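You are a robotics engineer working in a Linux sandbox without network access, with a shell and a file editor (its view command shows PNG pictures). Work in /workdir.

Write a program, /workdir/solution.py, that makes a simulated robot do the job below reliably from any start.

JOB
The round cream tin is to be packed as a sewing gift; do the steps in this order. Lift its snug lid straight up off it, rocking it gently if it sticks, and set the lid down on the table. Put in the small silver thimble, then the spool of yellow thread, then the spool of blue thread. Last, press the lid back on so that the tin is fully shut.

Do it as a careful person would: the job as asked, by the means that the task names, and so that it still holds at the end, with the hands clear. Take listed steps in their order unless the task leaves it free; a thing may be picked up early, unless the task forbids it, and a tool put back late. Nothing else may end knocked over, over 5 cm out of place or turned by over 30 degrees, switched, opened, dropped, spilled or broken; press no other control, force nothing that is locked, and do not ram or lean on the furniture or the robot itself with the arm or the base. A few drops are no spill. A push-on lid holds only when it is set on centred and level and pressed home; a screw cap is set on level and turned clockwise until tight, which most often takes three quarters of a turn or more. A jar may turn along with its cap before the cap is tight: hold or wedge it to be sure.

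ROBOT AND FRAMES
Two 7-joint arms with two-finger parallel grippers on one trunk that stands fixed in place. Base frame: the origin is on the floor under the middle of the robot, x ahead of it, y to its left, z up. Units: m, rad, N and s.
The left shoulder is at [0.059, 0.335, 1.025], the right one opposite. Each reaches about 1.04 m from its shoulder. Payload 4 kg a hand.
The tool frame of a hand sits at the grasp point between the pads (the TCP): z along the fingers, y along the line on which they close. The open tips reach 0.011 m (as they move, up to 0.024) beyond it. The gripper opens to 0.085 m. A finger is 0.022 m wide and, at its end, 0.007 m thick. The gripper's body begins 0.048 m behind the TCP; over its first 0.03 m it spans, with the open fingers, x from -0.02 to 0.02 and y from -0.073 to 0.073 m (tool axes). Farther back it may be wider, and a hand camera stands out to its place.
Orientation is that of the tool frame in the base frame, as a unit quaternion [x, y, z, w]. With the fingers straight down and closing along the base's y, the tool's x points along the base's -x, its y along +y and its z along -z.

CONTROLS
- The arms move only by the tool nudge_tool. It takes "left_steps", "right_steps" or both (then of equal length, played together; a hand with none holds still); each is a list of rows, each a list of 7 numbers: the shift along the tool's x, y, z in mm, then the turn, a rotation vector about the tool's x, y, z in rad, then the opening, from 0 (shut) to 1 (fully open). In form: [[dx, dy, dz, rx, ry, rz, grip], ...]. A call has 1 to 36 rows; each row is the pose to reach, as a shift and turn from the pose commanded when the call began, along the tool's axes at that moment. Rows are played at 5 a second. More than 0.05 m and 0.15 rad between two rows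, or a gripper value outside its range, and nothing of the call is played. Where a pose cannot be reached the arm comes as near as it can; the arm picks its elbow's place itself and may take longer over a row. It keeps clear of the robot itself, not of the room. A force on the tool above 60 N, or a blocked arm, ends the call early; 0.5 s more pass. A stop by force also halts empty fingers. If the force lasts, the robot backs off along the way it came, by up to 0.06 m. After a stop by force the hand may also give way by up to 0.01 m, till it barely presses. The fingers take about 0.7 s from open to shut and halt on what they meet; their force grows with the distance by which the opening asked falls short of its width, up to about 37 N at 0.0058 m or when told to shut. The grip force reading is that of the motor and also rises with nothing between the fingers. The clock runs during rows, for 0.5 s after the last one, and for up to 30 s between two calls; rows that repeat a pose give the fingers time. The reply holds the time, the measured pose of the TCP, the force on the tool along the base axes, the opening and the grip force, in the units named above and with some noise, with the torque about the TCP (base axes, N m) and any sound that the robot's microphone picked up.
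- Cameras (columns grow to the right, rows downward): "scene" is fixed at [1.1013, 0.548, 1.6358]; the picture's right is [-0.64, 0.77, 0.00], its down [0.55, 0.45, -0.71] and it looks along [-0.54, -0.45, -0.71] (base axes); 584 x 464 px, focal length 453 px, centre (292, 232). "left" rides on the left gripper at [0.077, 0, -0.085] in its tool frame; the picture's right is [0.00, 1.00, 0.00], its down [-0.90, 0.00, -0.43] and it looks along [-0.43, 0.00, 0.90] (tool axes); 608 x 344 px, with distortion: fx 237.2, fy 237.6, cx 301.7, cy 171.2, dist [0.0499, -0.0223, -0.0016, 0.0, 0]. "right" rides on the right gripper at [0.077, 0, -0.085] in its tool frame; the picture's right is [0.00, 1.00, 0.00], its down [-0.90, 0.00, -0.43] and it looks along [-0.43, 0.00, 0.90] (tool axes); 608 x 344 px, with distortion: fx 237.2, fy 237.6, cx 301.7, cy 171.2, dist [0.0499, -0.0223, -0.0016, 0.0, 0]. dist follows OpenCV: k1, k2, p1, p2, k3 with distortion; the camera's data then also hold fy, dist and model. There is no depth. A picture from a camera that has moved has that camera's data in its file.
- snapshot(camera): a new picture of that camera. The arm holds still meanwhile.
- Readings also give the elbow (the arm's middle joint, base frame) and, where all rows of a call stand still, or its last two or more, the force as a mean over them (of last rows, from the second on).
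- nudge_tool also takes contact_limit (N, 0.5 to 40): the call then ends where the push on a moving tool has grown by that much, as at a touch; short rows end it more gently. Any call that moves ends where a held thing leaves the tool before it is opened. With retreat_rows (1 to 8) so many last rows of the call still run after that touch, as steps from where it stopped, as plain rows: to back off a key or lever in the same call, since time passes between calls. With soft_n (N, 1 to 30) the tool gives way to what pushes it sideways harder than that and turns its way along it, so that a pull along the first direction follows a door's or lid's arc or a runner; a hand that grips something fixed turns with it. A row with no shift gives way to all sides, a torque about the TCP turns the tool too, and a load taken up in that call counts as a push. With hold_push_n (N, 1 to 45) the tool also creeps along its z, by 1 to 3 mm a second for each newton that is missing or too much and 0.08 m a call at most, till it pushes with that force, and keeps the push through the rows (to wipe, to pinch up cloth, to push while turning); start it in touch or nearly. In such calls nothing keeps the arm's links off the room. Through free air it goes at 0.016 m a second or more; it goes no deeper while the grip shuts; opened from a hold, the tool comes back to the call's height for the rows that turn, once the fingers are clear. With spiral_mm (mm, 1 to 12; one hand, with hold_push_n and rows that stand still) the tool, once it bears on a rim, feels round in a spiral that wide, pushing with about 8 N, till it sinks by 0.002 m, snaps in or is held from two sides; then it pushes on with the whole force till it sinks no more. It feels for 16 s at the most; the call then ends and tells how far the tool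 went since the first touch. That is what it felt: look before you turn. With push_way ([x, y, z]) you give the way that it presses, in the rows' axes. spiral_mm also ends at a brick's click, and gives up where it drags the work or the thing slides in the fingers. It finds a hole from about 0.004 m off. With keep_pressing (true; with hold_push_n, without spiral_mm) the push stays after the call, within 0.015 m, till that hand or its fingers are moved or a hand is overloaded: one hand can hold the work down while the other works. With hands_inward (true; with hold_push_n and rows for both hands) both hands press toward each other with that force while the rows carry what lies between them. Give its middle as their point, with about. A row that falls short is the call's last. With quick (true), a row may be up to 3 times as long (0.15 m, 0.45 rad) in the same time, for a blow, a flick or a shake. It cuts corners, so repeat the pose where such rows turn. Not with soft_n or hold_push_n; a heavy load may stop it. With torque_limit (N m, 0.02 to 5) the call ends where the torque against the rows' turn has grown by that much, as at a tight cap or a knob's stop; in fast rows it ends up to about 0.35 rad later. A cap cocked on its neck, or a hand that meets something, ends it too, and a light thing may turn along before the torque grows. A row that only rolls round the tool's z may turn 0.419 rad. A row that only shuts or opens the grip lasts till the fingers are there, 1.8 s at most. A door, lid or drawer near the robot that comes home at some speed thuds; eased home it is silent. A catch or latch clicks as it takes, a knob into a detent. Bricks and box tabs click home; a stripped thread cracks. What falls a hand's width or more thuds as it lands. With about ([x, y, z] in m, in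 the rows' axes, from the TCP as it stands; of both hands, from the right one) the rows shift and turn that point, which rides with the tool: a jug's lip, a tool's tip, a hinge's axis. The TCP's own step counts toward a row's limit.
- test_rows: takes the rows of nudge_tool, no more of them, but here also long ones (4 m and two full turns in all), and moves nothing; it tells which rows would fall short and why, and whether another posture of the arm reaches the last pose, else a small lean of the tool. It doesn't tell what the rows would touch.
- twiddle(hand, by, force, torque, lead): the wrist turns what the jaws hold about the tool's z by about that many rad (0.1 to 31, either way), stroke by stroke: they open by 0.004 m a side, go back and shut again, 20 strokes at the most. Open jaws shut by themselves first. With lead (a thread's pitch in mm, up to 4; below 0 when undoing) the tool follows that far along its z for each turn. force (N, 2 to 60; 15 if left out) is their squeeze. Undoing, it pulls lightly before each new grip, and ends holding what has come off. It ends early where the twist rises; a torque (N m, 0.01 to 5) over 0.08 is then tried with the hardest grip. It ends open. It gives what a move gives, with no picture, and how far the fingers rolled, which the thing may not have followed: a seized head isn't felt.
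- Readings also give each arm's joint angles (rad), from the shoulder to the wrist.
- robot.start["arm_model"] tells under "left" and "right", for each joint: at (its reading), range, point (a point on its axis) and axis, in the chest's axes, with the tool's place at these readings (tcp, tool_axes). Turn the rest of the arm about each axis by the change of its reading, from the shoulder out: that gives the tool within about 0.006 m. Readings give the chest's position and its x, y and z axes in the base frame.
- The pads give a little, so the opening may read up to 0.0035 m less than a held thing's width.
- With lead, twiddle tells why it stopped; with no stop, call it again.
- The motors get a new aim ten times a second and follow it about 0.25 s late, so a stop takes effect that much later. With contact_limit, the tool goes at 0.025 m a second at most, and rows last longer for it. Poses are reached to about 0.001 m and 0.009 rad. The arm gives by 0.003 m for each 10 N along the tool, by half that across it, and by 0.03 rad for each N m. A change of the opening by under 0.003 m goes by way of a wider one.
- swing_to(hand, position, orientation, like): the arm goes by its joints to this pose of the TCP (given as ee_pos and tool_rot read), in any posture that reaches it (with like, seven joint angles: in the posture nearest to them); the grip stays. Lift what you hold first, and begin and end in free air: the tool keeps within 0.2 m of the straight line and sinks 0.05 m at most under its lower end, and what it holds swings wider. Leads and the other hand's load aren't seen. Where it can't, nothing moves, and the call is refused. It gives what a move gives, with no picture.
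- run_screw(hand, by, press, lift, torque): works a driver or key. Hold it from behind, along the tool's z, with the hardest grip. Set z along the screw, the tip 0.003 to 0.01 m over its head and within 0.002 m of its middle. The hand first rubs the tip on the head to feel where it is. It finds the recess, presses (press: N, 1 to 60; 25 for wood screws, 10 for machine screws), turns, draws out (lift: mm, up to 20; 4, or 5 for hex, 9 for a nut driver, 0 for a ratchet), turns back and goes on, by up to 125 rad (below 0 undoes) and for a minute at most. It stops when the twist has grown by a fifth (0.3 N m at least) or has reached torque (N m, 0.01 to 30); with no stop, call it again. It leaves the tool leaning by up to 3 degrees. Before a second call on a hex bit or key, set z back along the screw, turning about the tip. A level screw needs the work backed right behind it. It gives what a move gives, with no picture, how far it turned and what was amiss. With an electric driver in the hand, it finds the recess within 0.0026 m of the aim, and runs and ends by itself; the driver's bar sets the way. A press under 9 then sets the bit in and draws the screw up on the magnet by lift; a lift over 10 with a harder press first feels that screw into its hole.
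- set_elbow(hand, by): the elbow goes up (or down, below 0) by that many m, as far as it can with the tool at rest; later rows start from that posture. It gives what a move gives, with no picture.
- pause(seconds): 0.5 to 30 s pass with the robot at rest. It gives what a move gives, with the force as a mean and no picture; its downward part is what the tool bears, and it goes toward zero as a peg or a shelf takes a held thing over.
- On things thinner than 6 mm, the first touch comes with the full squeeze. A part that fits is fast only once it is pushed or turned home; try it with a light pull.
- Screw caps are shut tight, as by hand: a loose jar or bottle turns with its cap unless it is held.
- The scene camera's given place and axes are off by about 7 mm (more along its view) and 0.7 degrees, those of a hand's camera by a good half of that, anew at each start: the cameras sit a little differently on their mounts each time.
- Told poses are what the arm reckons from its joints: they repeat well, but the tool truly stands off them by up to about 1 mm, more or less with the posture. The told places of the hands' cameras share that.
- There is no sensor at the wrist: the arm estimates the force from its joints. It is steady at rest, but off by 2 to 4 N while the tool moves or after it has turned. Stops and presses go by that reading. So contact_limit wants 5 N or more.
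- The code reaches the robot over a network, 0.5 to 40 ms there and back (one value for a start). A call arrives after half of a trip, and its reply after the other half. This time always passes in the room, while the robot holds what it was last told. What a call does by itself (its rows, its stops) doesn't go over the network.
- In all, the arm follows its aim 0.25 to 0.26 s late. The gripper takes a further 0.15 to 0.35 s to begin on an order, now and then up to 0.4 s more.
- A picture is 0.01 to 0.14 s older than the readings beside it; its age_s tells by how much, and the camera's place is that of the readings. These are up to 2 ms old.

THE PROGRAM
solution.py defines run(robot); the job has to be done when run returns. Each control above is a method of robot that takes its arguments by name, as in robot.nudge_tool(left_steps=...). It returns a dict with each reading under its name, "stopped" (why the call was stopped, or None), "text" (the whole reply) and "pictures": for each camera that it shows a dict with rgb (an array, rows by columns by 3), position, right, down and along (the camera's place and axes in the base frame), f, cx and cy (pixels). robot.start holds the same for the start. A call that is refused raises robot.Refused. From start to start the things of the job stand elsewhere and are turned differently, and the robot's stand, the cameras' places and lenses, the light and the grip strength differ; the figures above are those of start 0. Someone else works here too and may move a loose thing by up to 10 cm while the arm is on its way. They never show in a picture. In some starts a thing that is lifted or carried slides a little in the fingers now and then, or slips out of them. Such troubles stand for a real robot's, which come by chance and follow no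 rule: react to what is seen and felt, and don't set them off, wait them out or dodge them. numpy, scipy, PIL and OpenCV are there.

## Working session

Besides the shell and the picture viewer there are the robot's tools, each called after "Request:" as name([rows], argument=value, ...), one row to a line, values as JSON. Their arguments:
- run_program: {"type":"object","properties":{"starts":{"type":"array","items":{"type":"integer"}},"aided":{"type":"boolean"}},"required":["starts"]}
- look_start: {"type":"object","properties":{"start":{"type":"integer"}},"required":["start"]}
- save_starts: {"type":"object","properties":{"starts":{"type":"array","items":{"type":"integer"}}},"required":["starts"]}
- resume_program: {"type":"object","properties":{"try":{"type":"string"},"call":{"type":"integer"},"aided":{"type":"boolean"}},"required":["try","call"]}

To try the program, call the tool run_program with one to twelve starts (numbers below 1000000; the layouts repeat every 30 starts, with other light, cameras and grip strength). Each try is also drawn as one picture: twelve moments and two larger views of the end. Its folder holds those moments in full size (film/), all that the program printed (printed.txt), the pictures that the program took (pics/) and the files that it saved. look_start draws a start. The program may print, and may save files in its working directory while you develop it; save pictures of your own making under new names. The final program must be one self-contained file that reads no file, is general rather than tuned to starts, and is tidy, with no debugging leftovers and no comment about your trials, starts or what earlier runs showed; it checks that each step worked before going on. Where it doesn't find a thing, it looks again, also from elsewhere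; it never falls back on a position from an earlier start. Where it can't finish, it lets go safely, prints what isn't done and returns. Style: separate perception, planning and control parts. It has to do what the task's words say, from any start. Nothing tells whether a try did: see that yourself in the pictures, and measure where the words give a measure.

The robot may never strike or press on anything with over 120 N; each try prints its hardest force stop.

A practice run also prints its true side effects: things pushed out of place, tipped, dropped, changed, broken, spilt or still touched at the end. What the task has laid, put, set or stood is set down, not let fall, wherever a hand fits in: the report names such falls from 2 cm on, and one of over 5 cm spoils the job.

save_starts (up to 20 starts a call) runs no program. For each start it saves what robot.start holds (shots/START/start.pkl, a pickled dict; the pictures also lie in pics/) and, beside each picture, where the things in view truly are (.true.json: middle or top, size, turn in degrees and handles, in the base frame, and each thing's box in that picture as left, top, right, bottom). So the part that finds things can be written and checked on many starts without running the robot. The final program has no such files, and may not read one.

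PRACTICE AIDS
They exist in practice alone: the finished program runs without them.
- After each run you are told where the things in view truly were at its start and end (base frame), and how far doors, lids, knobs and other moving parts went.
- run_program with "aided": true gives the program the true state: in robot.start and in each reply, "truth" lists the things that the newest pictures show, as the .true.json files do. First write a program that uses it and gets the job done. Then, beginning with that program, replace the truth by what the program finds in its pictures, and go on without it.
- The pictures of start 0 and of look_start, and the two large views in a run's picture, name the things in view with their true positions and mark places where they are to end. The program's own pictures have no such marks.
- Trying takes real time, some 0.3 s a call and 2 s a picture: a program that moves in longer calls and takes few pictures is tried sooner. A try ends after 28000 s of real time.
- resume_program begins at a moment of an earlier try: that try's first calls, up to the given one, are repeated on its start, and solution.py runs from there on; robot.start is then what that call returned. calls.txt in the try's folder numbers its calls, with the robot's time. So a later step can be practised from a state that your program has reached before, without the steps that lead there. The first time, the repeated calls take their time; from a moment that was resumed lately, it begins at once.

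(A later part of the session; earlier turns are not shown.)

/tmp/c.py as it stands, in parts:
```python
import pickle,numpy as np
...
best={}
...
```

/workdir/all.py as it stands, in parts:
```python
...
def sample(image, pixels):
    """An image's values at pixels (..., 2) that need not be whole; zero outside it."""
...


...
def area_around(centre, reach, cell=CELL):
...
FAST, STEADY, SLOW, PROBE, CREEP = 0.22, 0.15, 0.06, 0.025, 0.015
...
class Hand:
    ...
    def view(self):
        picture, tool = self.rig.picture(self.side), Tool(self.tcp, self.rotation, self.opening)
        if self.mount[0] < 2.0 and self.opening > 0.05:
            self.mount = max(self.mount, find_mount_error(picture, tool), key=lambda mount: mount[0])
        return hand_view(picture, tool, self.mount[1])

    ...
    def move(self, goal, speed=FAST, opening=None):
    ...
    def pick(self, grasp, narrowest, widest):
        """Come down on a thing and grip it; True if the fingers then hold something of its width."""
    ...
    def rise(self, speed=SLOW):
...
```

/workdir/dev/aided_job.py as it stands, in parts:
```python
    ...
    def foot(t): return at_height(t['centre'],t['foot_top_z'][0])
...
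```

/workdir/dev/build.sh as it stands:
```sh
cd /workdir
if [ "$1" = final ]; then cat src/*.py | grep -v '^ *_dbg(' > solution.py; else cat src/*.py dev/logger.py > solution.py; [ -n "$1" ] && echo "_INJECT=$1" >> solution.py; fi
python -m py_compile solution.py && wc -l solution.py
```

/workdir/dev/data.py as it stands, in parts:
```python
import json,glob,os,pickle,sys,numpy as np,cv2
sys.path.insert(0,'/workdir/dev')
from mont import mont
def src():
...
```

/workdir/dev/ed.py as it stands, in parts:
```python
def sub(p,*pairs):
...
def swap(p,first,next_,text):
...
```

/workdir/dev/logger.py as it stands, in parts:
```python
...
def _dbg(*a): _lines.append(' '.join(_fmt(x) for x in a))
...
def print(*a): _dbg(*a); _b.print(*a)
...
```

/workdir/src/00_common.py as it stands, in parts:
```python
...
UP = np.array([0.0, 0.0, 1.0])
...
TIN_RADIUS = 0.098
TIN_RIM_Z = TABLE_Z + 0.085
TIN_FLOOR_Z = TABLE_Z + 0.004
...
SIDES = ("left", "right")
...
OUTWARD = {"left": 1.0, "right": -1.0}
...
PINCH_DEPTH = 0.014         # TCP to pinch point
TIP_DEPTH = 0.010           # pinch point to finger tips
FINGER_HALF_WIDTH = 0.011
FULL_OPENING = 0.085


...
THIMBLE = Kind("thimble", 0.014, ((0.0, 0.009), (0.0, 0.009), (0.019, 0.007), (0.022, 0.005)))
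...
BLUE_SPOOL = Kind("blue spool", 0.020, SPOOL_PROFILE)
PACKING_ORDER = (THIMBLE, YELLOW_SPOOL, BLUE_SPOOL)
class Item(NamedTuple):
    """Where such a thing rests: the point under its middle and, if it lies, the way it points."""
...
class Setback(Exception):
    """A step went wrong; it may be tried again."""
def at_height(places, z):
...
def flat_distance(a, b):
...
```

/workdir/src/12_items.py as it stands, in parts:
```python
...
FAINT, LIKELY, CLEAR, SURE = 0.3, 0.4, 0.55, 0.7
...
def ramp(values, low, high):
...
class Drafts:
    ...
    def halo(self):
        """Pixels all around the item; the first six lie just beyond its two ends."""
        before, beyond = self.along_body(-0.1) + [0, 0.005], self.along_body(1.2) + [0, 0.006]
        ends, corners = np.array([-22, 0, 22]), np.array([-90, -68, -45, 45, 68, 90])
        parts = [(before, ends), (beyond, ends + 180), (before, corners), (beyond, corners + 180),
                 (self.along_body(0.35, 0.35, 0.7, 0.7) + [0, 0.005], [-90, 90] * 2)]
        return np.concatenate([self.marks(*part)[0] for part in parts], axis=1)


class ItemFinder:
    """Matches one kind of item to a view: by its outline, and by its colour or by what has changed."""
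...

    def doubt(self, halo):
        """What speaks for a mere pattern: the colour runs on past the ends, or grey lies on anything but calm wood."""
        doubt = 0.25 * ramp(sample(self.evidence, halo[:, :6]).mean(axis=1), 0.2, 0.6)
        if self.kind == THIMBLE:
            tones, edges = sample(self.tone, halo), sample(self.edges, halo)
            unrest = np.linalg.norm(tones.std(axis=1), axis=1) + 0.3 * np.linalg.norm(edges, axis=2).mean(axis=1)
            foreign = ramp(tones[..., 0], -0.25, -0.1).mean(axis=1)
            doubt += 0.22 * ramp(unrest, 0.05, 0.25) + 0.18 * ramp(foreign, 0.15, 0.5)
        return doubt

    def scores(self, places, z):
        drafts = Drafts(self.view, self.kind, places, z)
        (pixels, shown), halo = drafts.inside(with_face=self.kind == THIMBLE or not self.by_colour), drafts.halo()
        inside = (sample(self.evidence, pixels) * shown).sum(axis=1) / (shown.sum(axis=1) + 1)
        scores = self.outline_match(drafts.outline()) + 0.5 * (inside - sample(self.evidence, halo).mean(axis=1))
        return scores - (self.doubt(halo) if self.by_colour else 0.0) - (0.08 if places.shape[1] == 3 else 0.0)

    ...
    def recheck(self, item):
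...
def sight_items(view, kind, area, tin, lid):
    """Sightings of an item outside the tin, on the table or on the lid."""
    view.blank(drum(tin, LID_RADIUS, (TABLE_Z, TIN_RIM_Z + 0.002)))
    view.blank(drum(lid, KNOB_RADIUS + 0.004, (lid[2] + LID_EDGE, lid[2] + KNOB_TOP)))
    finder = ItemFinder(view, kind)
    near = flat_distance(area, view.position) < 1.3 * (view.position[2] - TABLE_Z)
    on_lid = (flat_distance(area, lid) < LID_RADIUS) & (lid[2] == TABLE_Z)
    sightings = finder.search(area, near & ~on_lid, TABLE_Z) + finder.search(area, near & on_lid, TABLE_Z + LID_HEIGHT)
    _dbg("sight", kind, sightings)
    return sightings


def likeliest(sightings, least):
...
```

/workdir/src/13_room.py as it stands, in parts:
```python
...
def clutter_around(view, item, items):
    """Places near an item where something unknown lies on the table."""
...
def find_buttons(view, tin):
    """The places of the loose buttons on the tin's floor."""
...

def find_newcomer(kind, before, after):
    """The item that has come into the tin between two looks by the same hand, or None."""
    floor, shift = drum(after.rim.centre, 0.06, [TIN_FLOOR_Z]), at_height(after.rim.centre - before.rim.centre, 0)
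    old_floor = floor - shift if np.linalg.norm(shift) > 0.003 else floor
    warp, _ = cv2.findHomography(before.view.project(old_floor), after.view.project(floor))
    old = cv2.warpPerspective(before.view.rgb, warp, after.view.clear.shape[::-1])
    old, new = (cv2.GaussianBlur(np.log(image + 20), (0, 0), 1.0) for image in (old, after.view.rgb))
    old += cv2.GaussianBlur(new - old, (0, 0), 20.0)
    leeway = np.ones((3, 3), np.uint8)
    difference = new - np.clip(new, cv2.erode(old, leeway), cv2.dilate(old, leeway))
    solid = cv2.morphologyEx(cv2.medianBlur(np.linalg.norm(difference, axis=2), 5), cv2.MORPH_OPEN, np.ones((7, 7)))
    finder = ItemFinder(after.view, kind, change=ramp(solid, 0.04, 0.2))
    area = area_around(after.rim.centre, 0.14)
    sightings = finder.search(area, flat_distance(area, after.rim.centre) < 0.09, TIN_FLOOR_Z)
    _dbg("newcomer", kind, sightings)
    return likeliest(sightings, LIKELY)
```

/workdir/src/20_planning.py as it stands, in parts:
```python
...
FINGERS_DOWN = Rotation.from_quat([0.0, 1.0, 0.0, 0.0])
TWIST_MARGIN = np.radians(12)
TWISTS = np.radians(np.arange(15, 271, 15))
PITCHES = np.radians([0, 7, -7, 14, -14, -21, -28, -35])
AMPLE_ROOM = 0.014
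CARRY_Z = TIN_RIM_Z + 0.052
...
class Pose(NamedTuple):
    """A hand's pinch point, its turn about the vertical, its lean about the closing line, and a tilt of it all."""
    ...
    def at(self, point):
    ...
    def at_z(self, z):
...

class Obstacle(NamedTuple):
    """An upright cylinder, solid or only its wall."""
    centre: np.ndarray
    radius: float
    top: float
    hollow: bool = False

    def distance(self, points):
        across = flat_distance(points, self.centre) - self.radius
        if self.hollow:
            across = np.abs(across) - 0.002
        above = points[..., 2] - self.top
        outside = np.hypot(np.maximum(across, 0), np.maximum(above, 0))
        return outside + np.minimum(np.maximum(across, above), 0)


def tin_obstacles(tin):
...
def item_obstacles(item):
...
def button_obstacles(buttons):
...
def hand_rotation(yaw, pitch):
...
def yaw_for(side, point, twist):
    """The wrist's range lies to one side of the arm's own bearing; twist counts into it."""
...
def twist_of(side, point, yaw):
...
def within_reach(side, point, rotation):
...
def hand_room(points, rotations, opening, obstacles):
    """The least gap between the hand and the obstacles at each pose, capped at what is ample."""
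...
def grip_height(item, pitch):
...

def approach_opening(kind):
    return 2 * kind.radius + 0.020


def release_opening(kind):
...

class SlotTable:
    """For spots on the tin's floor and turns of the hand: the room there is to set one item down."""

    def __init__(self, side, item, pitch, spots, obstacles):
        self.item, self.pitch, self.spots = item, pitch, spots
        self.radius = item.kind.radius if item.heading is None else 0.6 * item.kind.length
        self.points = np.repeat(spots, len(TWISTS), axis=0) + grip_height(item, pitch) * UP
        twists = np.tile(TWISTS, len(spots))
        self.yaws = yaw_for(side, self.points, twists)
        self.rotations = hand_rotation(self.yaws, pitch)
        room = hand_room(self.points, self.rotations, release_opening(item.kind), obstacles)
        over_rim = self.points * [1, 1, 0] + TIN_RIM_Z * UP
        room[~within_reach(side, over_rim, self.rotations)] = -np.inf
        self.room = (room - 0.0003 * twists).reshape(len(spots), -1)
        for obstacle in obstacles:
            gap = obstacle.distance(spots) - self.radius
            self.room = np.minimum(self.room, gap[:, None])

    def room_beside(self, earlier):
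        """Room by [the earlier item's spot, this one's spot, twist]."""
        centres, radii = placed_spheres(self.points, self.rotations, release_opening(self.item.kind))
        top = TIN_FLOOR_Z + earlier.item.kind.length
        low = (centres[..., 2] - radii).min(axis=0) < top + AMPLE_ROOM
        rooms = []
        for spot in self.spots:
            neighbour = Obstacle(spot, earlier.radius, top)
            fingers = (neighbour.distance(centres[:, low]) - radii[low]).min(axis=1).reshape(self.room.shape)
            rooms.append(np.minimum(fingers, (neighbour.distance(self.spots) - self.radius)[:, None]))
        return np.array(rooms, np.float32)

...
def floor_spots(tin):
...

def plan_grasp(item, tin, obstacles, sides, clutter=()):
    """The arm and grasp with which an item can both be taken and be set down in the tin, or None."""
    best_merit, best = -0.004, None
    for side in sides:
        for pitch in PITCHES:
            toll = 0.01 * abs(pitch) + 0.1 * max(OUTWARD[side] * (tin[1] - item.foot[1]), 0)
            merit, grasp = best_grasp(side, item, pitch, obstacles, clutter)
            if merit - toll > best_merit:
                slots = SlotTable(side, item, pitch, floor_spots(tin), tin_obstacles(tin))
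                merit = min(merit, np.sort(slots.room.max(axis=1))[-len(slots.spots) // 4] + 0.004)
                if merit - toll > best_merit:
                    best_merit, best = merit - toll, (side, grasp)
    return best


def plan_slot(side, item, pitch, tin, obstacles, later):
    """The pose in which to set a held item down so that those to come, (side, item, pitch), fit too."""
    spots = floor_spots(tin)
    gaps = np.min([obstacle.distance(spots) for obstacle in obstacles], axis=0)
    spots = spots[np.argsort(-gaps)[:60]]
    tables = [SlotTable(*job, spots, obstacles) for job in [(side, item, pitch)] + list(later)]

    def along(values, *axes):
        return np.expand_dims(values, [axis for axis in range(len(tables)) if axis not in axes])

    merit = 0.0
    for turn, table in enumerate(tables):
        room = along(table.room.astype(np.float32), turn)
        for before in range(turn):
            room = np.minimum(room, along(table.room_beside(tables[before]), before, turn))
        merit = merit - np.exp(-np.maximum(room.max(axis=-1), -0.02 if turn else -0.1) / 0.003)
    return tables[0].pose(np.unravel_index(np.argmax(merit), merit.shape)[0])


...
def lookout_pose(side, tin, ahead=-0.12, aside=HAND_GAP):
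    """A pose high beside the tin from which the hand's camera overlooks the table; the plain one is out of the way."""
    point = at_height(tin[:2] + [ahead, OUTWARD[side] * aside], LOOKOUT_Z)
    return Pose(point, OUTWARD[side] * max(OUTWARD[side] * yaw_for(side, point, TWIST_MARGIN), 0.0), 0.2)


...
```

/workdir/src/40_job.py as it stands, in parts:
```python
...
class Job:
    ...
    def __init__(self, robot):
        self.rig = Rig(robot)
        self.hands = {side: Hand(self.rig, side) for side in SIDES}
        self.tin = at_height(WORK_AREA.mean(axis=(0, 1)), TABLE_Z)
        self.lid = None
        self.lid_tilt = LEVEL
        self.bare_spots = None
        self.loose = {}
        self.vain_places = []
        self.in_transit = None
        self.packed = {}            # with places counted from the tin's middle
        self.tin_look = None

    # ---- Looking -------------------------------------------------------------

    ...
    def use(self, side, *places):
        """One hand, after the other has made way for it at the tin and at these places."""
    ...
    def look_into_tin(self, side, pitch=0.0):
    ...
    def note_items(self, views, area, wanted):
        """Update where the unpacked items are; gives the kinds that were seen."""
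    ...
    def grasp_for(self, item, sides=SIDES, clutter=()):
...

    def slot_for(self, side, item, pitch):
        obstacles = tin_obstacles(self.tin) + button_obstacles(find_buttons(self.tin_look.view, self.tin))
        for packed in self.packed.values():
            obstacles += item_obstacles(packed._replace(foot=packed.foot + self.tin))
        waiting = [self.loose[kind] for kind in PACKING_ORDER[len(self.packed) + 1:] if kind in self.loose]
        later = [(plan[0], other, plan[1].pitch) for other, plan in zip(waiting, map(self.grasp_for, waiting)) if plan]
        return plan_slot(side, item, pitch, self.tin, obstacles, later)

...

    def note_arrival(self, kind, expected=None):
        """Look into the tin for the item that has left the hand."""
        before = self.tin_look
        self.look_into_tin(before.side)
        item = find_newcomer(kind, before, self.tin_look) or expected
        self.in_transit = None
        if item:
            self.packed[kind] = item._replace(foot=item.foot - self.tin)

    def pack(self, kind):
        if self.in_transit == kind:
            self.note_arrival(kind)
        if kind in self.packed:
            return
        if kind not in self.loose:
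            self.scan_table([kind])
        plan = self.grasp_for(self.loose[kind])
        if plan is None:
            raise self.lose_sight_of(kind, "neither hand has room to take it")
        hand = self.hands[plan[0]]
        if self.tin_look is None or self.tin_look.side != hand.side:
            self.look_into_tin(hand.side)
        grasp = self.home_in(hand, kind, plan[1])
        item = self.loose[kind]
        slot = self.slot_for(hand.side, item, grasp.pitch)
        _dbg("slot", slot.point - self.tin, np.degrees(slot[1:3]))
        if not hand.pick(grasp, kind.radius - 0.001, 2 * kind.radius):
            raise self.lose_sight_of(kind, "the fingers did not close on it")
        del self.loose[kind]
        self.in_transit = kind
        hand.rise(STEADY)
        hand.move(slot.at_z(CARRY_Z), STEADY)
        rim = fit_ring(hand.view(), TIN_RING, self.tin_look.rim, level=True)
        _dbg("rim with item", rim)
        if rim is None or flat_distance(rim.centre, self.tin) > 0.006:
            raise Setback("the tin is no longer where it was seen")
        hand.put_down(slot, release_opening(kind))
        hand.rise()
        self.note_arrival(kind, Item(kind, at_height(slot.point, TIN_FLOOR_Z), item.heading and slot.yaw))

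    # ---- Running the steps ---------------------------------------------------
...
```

View /workdir/v/a.png

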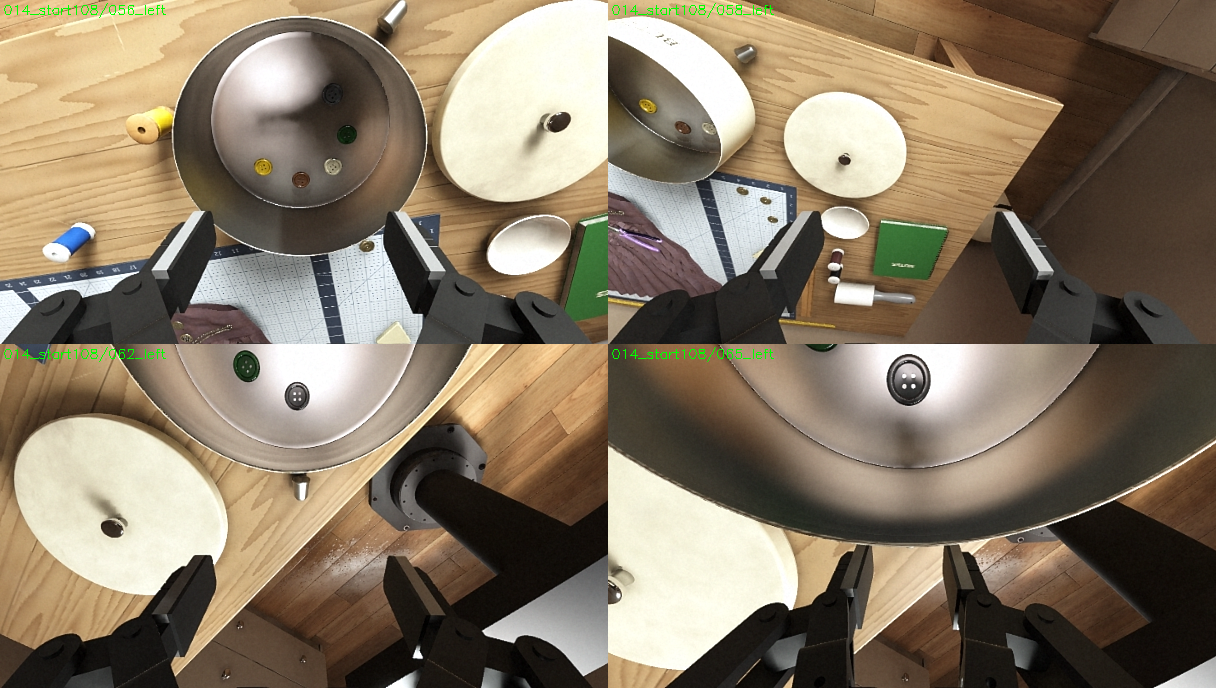

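```bash
cd /workdir; python -c "
import pickle; r=pickle.load(open('shots/0/start.pkl','rb')); m=r['arm_model']['left']; print([j['range'] for j in m['joints']] if 'joints' in m else m)"; cat > /tmp/e.py <<'E'
import sys; sys.path.insert(0,'/workdir/dev')
from ed import *
swap('src/12_items.py','    def doubt(self','    def scores','''    def doubt(self, inside, halo):
        """What speaks for a mere pattern: the colour runs on past the ends, or grey lies on anything but calm wood."""
        if self.kind != THIMBLE:
            return 0.25 * ramp(sample(self.evidence, halo[:, :6]).mean(axis=1), 0.2, 0.6)
        tones, edges = sample(self.tone, halo), sample(self.edges, halo)
        unrest = np.linalg.norm(tones.std(axis=1), axis=1) + 0.3 * np.linalg.norm(edges, axis=2).mean(axis=1)
        off_wood = ramp(ramp(tones[..., 0], -0.25, -0.1).mean(axis=1), 0.15, 0.5)
        unlike = np.linalg.norm(tones - sample(self.tone, inside).mean(axis=1, keepdims=True), axis=2)
        runs_on = 1 - ramp(unlike[:, :6].reshape(-1, 2, 3).mean(axis=2).min(axis=1) / (unlike.max(axis=1) + 1e-6), 0.3, 0.6)
        return 0.22 * ramp(unrest, 0.05, 0.25) + off_wood * (0.12 + 0.25 * runs_on)

''')
sub('src/12_items.py',('self.doubt(halo)','self.doubt(pixels, halo)'))
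sub('src/00_common.py',('FINGER_HALF_WIDTH = 0.011\n','FINGER_HALF_WIDTH = 0.011\nCAMERA_PLACE = np.array([0.077, 0.0, -0.085 - PINCH_DEPTH])\n'))
sub('src/20_planning.py',('TWIST_MARGIN = np.radians(12)','LEAST_TWIST, MOST_TWIST = np.radians([12, 320])'),('yaw_for(side, point, TWIST_MARGIN)','yaw_for(side, point, LEAST_TWIST)'),
('PITCHES = np.radians([0, 7, -7, 14, -14, -21, -28, -35])','PITCHES = np.radians([0, 7, -7, 14, -14, 21, -21, -28, -35])\nAPPROACH_PLAY, RELEASE_PLAY = 0.020, 0.009'),
('class Obstacle(NamedTuple):','''class Grasp(NamedTuple):
    """How a hand takes an item, and how wide that is between the fingers."""
    side: str
    item: Item
    pose: Pose
    width: float


class Obstacle(NamedTuple):'''),
('''    def __init__(self, side, item, pitch, spots, obstacles):
        self.item, self.pitch, self.spots = item, pitch, spots
''','''    def __init__(self, grasp, spots, obstacles):
        side, item, pitch = grasp.side, grasp.item, grasp.pose.pitch
        self.item, self.pitch, self.spots, self.opening = item, pitch, spots, grasp.width + RELEASE_PLAY
'''),('self.rotations, release_opening(item.kind), obstacles','self.rotations, self.opening, obstacles'),
('release_opening(self.item.kind))','self.opening)'),
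('''def plan_slot(side, item, pitch, tin, obstacles, later):
    """The pose in which to set a held item down so that those to come, (side, item, pitch), fit too."""''','''def plan_slot(grasps, tin, obstacles):
    """The pose in which to set down the first of the grasped items so that the others fit in after it."""'''),
('[SlotTable(*job, spots, obstacles) for job in [(side, item, pitch)] + list(later)]','[SlotTable(grasp, spots, obstacles) for grasp in grasps]'))
swap('src/20_planning.py','def approach_opening','class SlotTable','''def hidden_by_tin(item, tin, points, rotations):
    """Whether the tin's wall stands between an item and the camera of a hand at these poses."""
    rays = points + rotations.apply(CAMERA_PLACE) - item.foot
    at_rim = item.foot + rays * (TIN_RIM_Z - item.foot[2]) / rays[..., 2:]
    return flat_distance(at_rim, tin) < min(TIN_RADIUS + 0.02, flat_distance(item.foot, tin))


def last_look_z(item):
    return item.foot[2] + item.kind.length + 0.02


def ways_to_grip(side, item):
    """(width, twists, tolls): a standing item is gripped from any side, a lying one across or else by its ends."""
    if item.heading is None:
        yield 2 * item.kind.radius, TWISTS, 0.0005 * TWISTS
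        return
    skews = np.tile([0.0, -0.17, 0.17], 2)
    for width, turn, toll in ((2 * item.kind.radius, 0.0, 0.0), (item.kind.length + 0.001, np.pi / 2, 0.007)):
        twists = twist_of(side, item.foot, item.heading + turn + np.repeat([0, np.pi], 3) + skews)
        usable = (twists > LEAST_TWIST) & (twists < MOST_TWIST)
        yield width, twists[usable], (toll + 0.0005 * twists + 0.012 * np.abs(skews))[usable]


def best_grasp(side, item, pitch, tin, obstacles, clutter):
    """The roomiest grasp at one pitch, as (merit, grasp); clutter may be flat, so it only sways the choice."""
    point, options = item.foot + grip_height(item, pitch) * UP, []
    for width, twists, tolls in ways_to_grip(side, item):
        yaws = yaw_for(side, point, twists)
        rotations = hand_rotation(yaws, pitch)
        merit = hand_room(point, rotations, width + APPROACH_PLAY, obstacles)
        merit[(merit < -0.003) | ~within_reach(side, point + 0.05 * UP, rotations)] = -np.inf
        merit -= tolls + 0.005 * hidden_by_tin(item, tin, at_height(point, last_look_z(item)), rotations)
        best = np.argmax(merit + 0.4 * hand_room(point, rotations, width + APPROACH_PLAY, clutter))
        options.append((merit[best], Grasp(side, item, Pose(point, yaws[best], pitch), width)))
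    return max(options, key=lambda option: option[0])


def hover_pose(grasp, tin):
    """A pose high over an item, turned as nearly like its grasp as lets the camera see it."""
    pose = grasp.pose._replace(pitch=0.0).at_z(CARRY_Z)
    yaws = np.r_[pose.yaw, yaw_for(grasp.side, pose.point, TWISTS)]
    hidden = hidden_by_tin(grasp.item, tin, pose.point, hand_rotation(yaws, 0.0))
    return pose._replace(yaw=yaws[np.argmin(np.abs(yaws - pose.yaw) + 10 * hidden)])


''')
swap('src/20_planning.py','def plan_grasp','def plan_slot','''def plan_grasp(item, tin, obstacles, sides, clutter=()):
    """The grasp with which an item can best be taken and also be set down in the tin, or None."""
    best_merit, best = -np.inf, None
    for side in sides:
        for pitch in PITCHES:
            toll = 0.01 * abs(pitch) + 0.1 * max(OUTWARD[side] * (tin[1] - item.foot[1]), 0)
            merit, grasp = best_grasp(side, item, pitch, tin, obstacles, clutter)
            if merit - toll > best_merit:
                slots = SlotTable(grasp, floor_spots(tin), tin_obstacles(tin))
                room = np.sort(slots.room.max(axis=1))[-len(slots.spots) // 4]
                merit += min(room - 0.008, 0) - toll
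                if merit > best_merit and room > -0.008:
                    best_merit, best = merit, grasp
    return best


''')
swap('src/40_job.py','    def slot_for','    def note_arrival','''    def slot_for(self, grasp):
        obstacles = tin_obstacles(self.tin) + button_obstacles(find_buttons(self.tin_look.view, self.tin))
        for packed in self.packed.values():
            obstacles += item_obstacles(packed._replace(foot=packed.foot + self.tin))
        later = [self.grasp_for(self.loose[kind]) for kind in PACKING_ORDER[len(self.packed) + 1:] if kind in self.loose]
        return plan_slot([grasp, *filter(None, later)], self.tin, obstacles)

    def lose_sight_of(self, kind, why):
        self.vain_places.append(self.loose.pop(kind))
        return Setback(why)

    def home_in(self, grasp):
        """Follow an item with the hand's camera until the fingers stand right over it; gives the grasp as it is then."""
        hand, kind = self.hands[grasp.side], grasp.item.kind
        for _ in range(4):
            expected = self.loose[kind]
            self.use(hand.side, expected.foot).rise(STEADY)
            hand.move(hover_pose(grasp, self.tin), opening=FULL_OPENING)
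            view = hand.view()
            if kind not in self.note_items([view], area_around(expected.foot, 0.16), [kind]):
                break
            item = self.loose[kind]
            grasp = self.grasp_for(item, [hand.side], clutter_around(view, item, self.loose.values()))
            if grasp is None:
                raise Setback(f"the {hand.side} hand has no room to take it")
            if flat_distance(item.foot, expected.foot) > 0.02:
                continue
            hand.move(grasp.pose.at_z(CARRY_Z), opening=grasp.width + APPROACH_PLAY)
            hand.move(grasp.pose.at_z(last_look_z(item)), STEADY)
            if hidden_by_tin(item, self.tin, hand.point, hand.rotation):
                return grasp
            close = ItemFinder(hand.view(), kind).recheck(item)
            _dbg("close", kind, [close], np.degrees(grasp.pose[1:3]), grasp.width)
            if close.score > FAINT:
                return grasp._replace(pose=grasp.pose.at(grasp.pose.point + close.item.foot - item.foot))
        raise self.lose_sight_of(kind, "it is not where it was seen")

''')
swap('src/40_job.py','        plan = self.grasp_for(self.loose[kind])','        del self.loose[kind]','''        grasp = self.grasp_for(self.loose[kind])
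        if grasp is None:
            raise self.lose_sight_of(kind, "neither hand has room to take it")
        hand = self.hands[grasp.side]
        if self.tin_look is None or self.tin_look.side != hand.side:
            self.look_into_tin(hand.side)
        grasp = self.home_in(grasp)
        slot = self.slot_for(grasp)
        _dbg("slot", slot.point - self.tin, np.degrees(slot[1:3]))
        if not hand.pick(grasp.pose, 0.45 * grasp.width, grasp.width):
            raise self.lose_sight_of(kind, "the fingers did not close on it")
''')
sub('src/40_job.py',('release_opening(kind))','grasp.width + RELEASE_PLAY)'),
('''        self.note_arrival(kind, Item(kind, at_height(slot.point, TIN_FLOOR_Z), item.heading and slot.yaw))
''','''        if not self.has_arrived(kind, FAINT):
            raise Setback("it does not show in the tin")
'''),('''        if self.in_transit == kind:
            self.note_arrival(kind)
        if kind in self.packed:
            return
''','''        if self.look_before and self.has_arrived(kind, LIKELY):
            return
'''),('        self.in_transit = kind\n','        self.look_before = self.look_before or self.tin_look\n'),
('''        self.in_transit = None
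        self.packed''','''        self.packed'''),('''        self.tin_look = None
''','''        self.tin_look = None
        self.look_before = None     # the tin as it was before the item in hand was taken
'''))
swap('src/40_job.py','    def note_arrival','    def pack(','''    def has_arrived(self, kind, least):
        """Look into the tin for the item that has left the hand."""
        self.look_into_tin(self.look_before.side)
        item = likeliest(sight_newcomer(kind, self.look_before, self.tin_look), least)
        if item:
            self.packed[kind], self.look_before = item._replace(foot=item.foot - self.tin), None
            self.loose.pop(kind, None)
        return item is not None

''')
sub('src/13_room.py',('def find_newcomer','def sight_newcomer'),('"""The item that has come into the tin between two looks by the same hand, or None."""','"""Sightings of an item that has come into the tin between two looks by the same hand."""'),('return likeliest(sightings, LIKELY)','return sightings'))
E
python /tmp/e.py; sed -i 's/find_newcomer/sight_newcomer/' dev/t_new.py; sed -i 's/TWIST_MARGIN/LEAST_TWIST/' dev/cover.py; python dev/feat2.py; head -8 /tmp/b.py > /tmp/c.py; cat >> /tmp/c.py <<'E'
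print(np.sort([r['new'] for r in T])[:8],np.sort([r['new'] for r in Fs])[::-1][[0,1,2,4,8,16,32]])
for r in sorted(Fs,key=lambda r:-r['new'])[:6]: print(r['name'],r['foot']-r['tin'],r['h'],round(r['new'],2))
E
python /tmp/c.py
cat > dev/t_grasp.py <<'E'
import sys; sys.path.insert(0,'dev')
from data import *
globals().update(src())
rng=np.random.default_rng(0)
for tin in([.64,0,.78],[.69,-.15,.78],[.44,.1,.78]):
  tin=np.array(tin)
  for kind in(THIMBLE,BLUE_SPOOL):
    out=[]
    for gap in(.002,.012,.025,.05):
        ok=0
        for _ in range(12):
            a=rng.choice([-1,1])*rng.uniform(.9,2.3); h=rng.uniform(0,6.28) if rng.random()<.8 else None
            ext=kind.radius if h is None else abs(np.cos(h-a))*kind.length/2+abs(np.sin(h-a))*kind.radius
            g=plan_grasp(Item(kind,tin+(.098+gap+ext)*np.array([np.cos(a),np.sin(a),0]),h),tin,tin_obstacles(tin),SIDES); ok+=g is not None
        out.append(ok)
    print(tin,kind.name,out)
E
time python dev/t_grasp.py
```

```text
{'at': [-0.13474, 0.21101, -0.64612, 1.28788, 0.12706, 1.68372, 2.65569], 'range': [[-3.05433, 3.05433], [-2.19911, 2.19911], [-3.05433, 3.05433], [0.03491, 2.53073], [-3.05433, 3.05433], [-2.04204, 2.04204], [-3.05433, 3.05433]], 'point': [[0.06, 0.33, -0.1284], [0.0593, 0.3353, 0.0], [0.1021, 0.3476, 0.2057], [0.1427, 0.3479, 0.4122], [0.3228, 0.2456, 0.4365], [0.4157, 0.1962, 0.4484], [0.4156, 0.1961, 0.2809]], 'axis': [[0.0, 0.0, -1.0], [-0.1343, 0.9909, 0.0], [0.2075, 0.0281, 0.9778], [0.4762, 0.8703, -0.1261], [0.8785, -0.4644, 0.1124], [0.4674, 0.8841, -0.0002], [-0.0003, -0.0001, -1.0]], 'slides': [False, False, False, False, False, False, False], 'tcp': [0.4156, 0.1961, 0.1389], 'tool_axes': [[-1.0, 0.0004, 0.0003], [0.0004, 1.0, -0.0001], [-0.0003, -0.0001, -1.0]]}
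[0.31 0.42 0.47 0.51 0.51 0.51 0.52 0.52] [0.6  0.6  0.59 0.58 0.55 0.51 0.45]
011_23/050_left [ 0.2  -0.01  0.  ] 1.6907963267948967 0.6
011_23/030_left [ 0.2  -0.01  0.  ] 1.7147963267948965 0.6
013_104/023_left [ 0.18 -0.01  0.  ] 1.6907963267948967 0.59
011_23/110_left [ 0.2  -0.01  0.  ] 1.7147963267948965 0.58
011_23/008_left [ 0.2  -0.01  0.  ] 1.6907963267948964 0.58
011_34/032_left [ 0.2  -0.01  0.  ] 1.7234954084936207 0.57
[0.64 0.   0.78] thimble [10, 12, 12, 12]
[0.64 0.   0.78] blue spool [12, 12, 12, 12]
[ 0.69 -0.15  0.78] thimble [5, 11, 12, 12]
[ 0.69 -0.15  0.78] blue spool [12, 11, 12, 12]
[0.44 0.1  0.78] thimble [10, 12, 12, 12]
[0.44 0.1  0.78] blue spool [12, 12, 12, 12]
real	0m12.627s
user	0m11.722s
sys	0m1.104s
```

```bash
cd /workdir; sed -i 's/self.along_body(-0.1) + \[0, 0.005\], self.along_body(1.2) + \[0, 0.006\]/self.along_body(-0.3) + [0, 0.004], self.along_body(1.45) + [0, 0.004]/' src/12_items.py; python dev/feat2.py; python /tmp/c.py; sh dev/build.sh "{'move<carry_lid<set_lid_aside':[],'move<carry_lid<seat_lid':[1],'move<pack':[1,3,5],'item':(60,260),'lid':(0,260)}"
```

```text
[0.3  0.31 0.45 0.49 0.5  0.5  0.51 0.51] [0.71 0.71 0.69 0.68 0.67 0.66 0.61]
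011_23/050_left [ 0.2  -0.01  0.  ] 1.6907963267948967 0.71
011_23/008_left [ 0.2  -0.01  0.  ] 1.6907963267948964 0.71
011_23/133_left [ 0.2  -0.01  0.  ] 1.7387963267948965 0.69
011_34/032_left [ 0.2  -0.01  0.  ] 1.7234954084936207 0.69
011_23/030_left [ 0.2  -0.01  0.  ] 1.7147963267948965 0.68
011_5/032_left [ 0.2  -0.01  0.  ] 1.6427963267948966 0.68
1622 solution.py
```

Request:
run_program(starts=[108], aided=true)

```text
start 108: the program ran to its end; ended at 388 s after 237 calls; force stops 0; side effects: thread spool on the floor; picture: runs/015_start108/film.png
truly, at the start (base frame, m): button tin middle [0.64, 0.05, 0.822], turned -90.0 degrees; thimble middle [0.526, 0.183, 0.791], turned 29.0 degrees; thread spool middle [0.598, -0.089, 0.801], turned 121.0 degrees; thread spool middle [0.718, -0.257, 0.801], turned -107.0 degrees; lid middle [0.64, 0.05, 0.868], turned -90.0 degrees
truly, at the end (base frame, m): button tin middle [0.64, 0.05, 0.822], turned -90.0 degrees; thimble middle [0.621, 0.058, 0.792], turned 19.0 degrees; thread spool middle [-0.109, -0.492, 0.014], turned -88.0 degrees; thread spool middle [0.718, -0.257, 0.801], turned -107.0 degrees; lid middle [0.666, 0.293, 0.797], turned -68.0 degrees; button middle [0.605, 0.09, 0.786], turned 42.0 degrees; button middle [0.65, 0.1, 0.786], turned -90.0 degrees; button middle [0.67, 0.0, 0.786], turned 9.0 degrees; white dish middle [0.84, 0.31, 0.79], turned -90.0 degrees; button middle [0.685, 0.08, 0.786], turned -57.0 degrees; button middle [0.695, 0.04, 0.786], turned -24.0 degrees
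Setback in 'put in the thimble': it slipped from the fingers.
Setback in 'put in the yellow spool': it slipped from the fingers.
Setback in 'put in the yellow spool': not in sight: yellow spool.
Setback in 'put in the yellow spool': not in sight: yellow spool.
Setback in 'put in the yellow spool': not in sight: yellow spool.
Setback in 'put in the yellow spool': not in sight: yellow spool.
Setback in 'put in the yellow spool': not in sight: yellow spool.
Setback in 'put in the yellow spool': not in sight: yellow spool.
Not done: put in the yellow spool, put in the blue spool, press the lid on.
```

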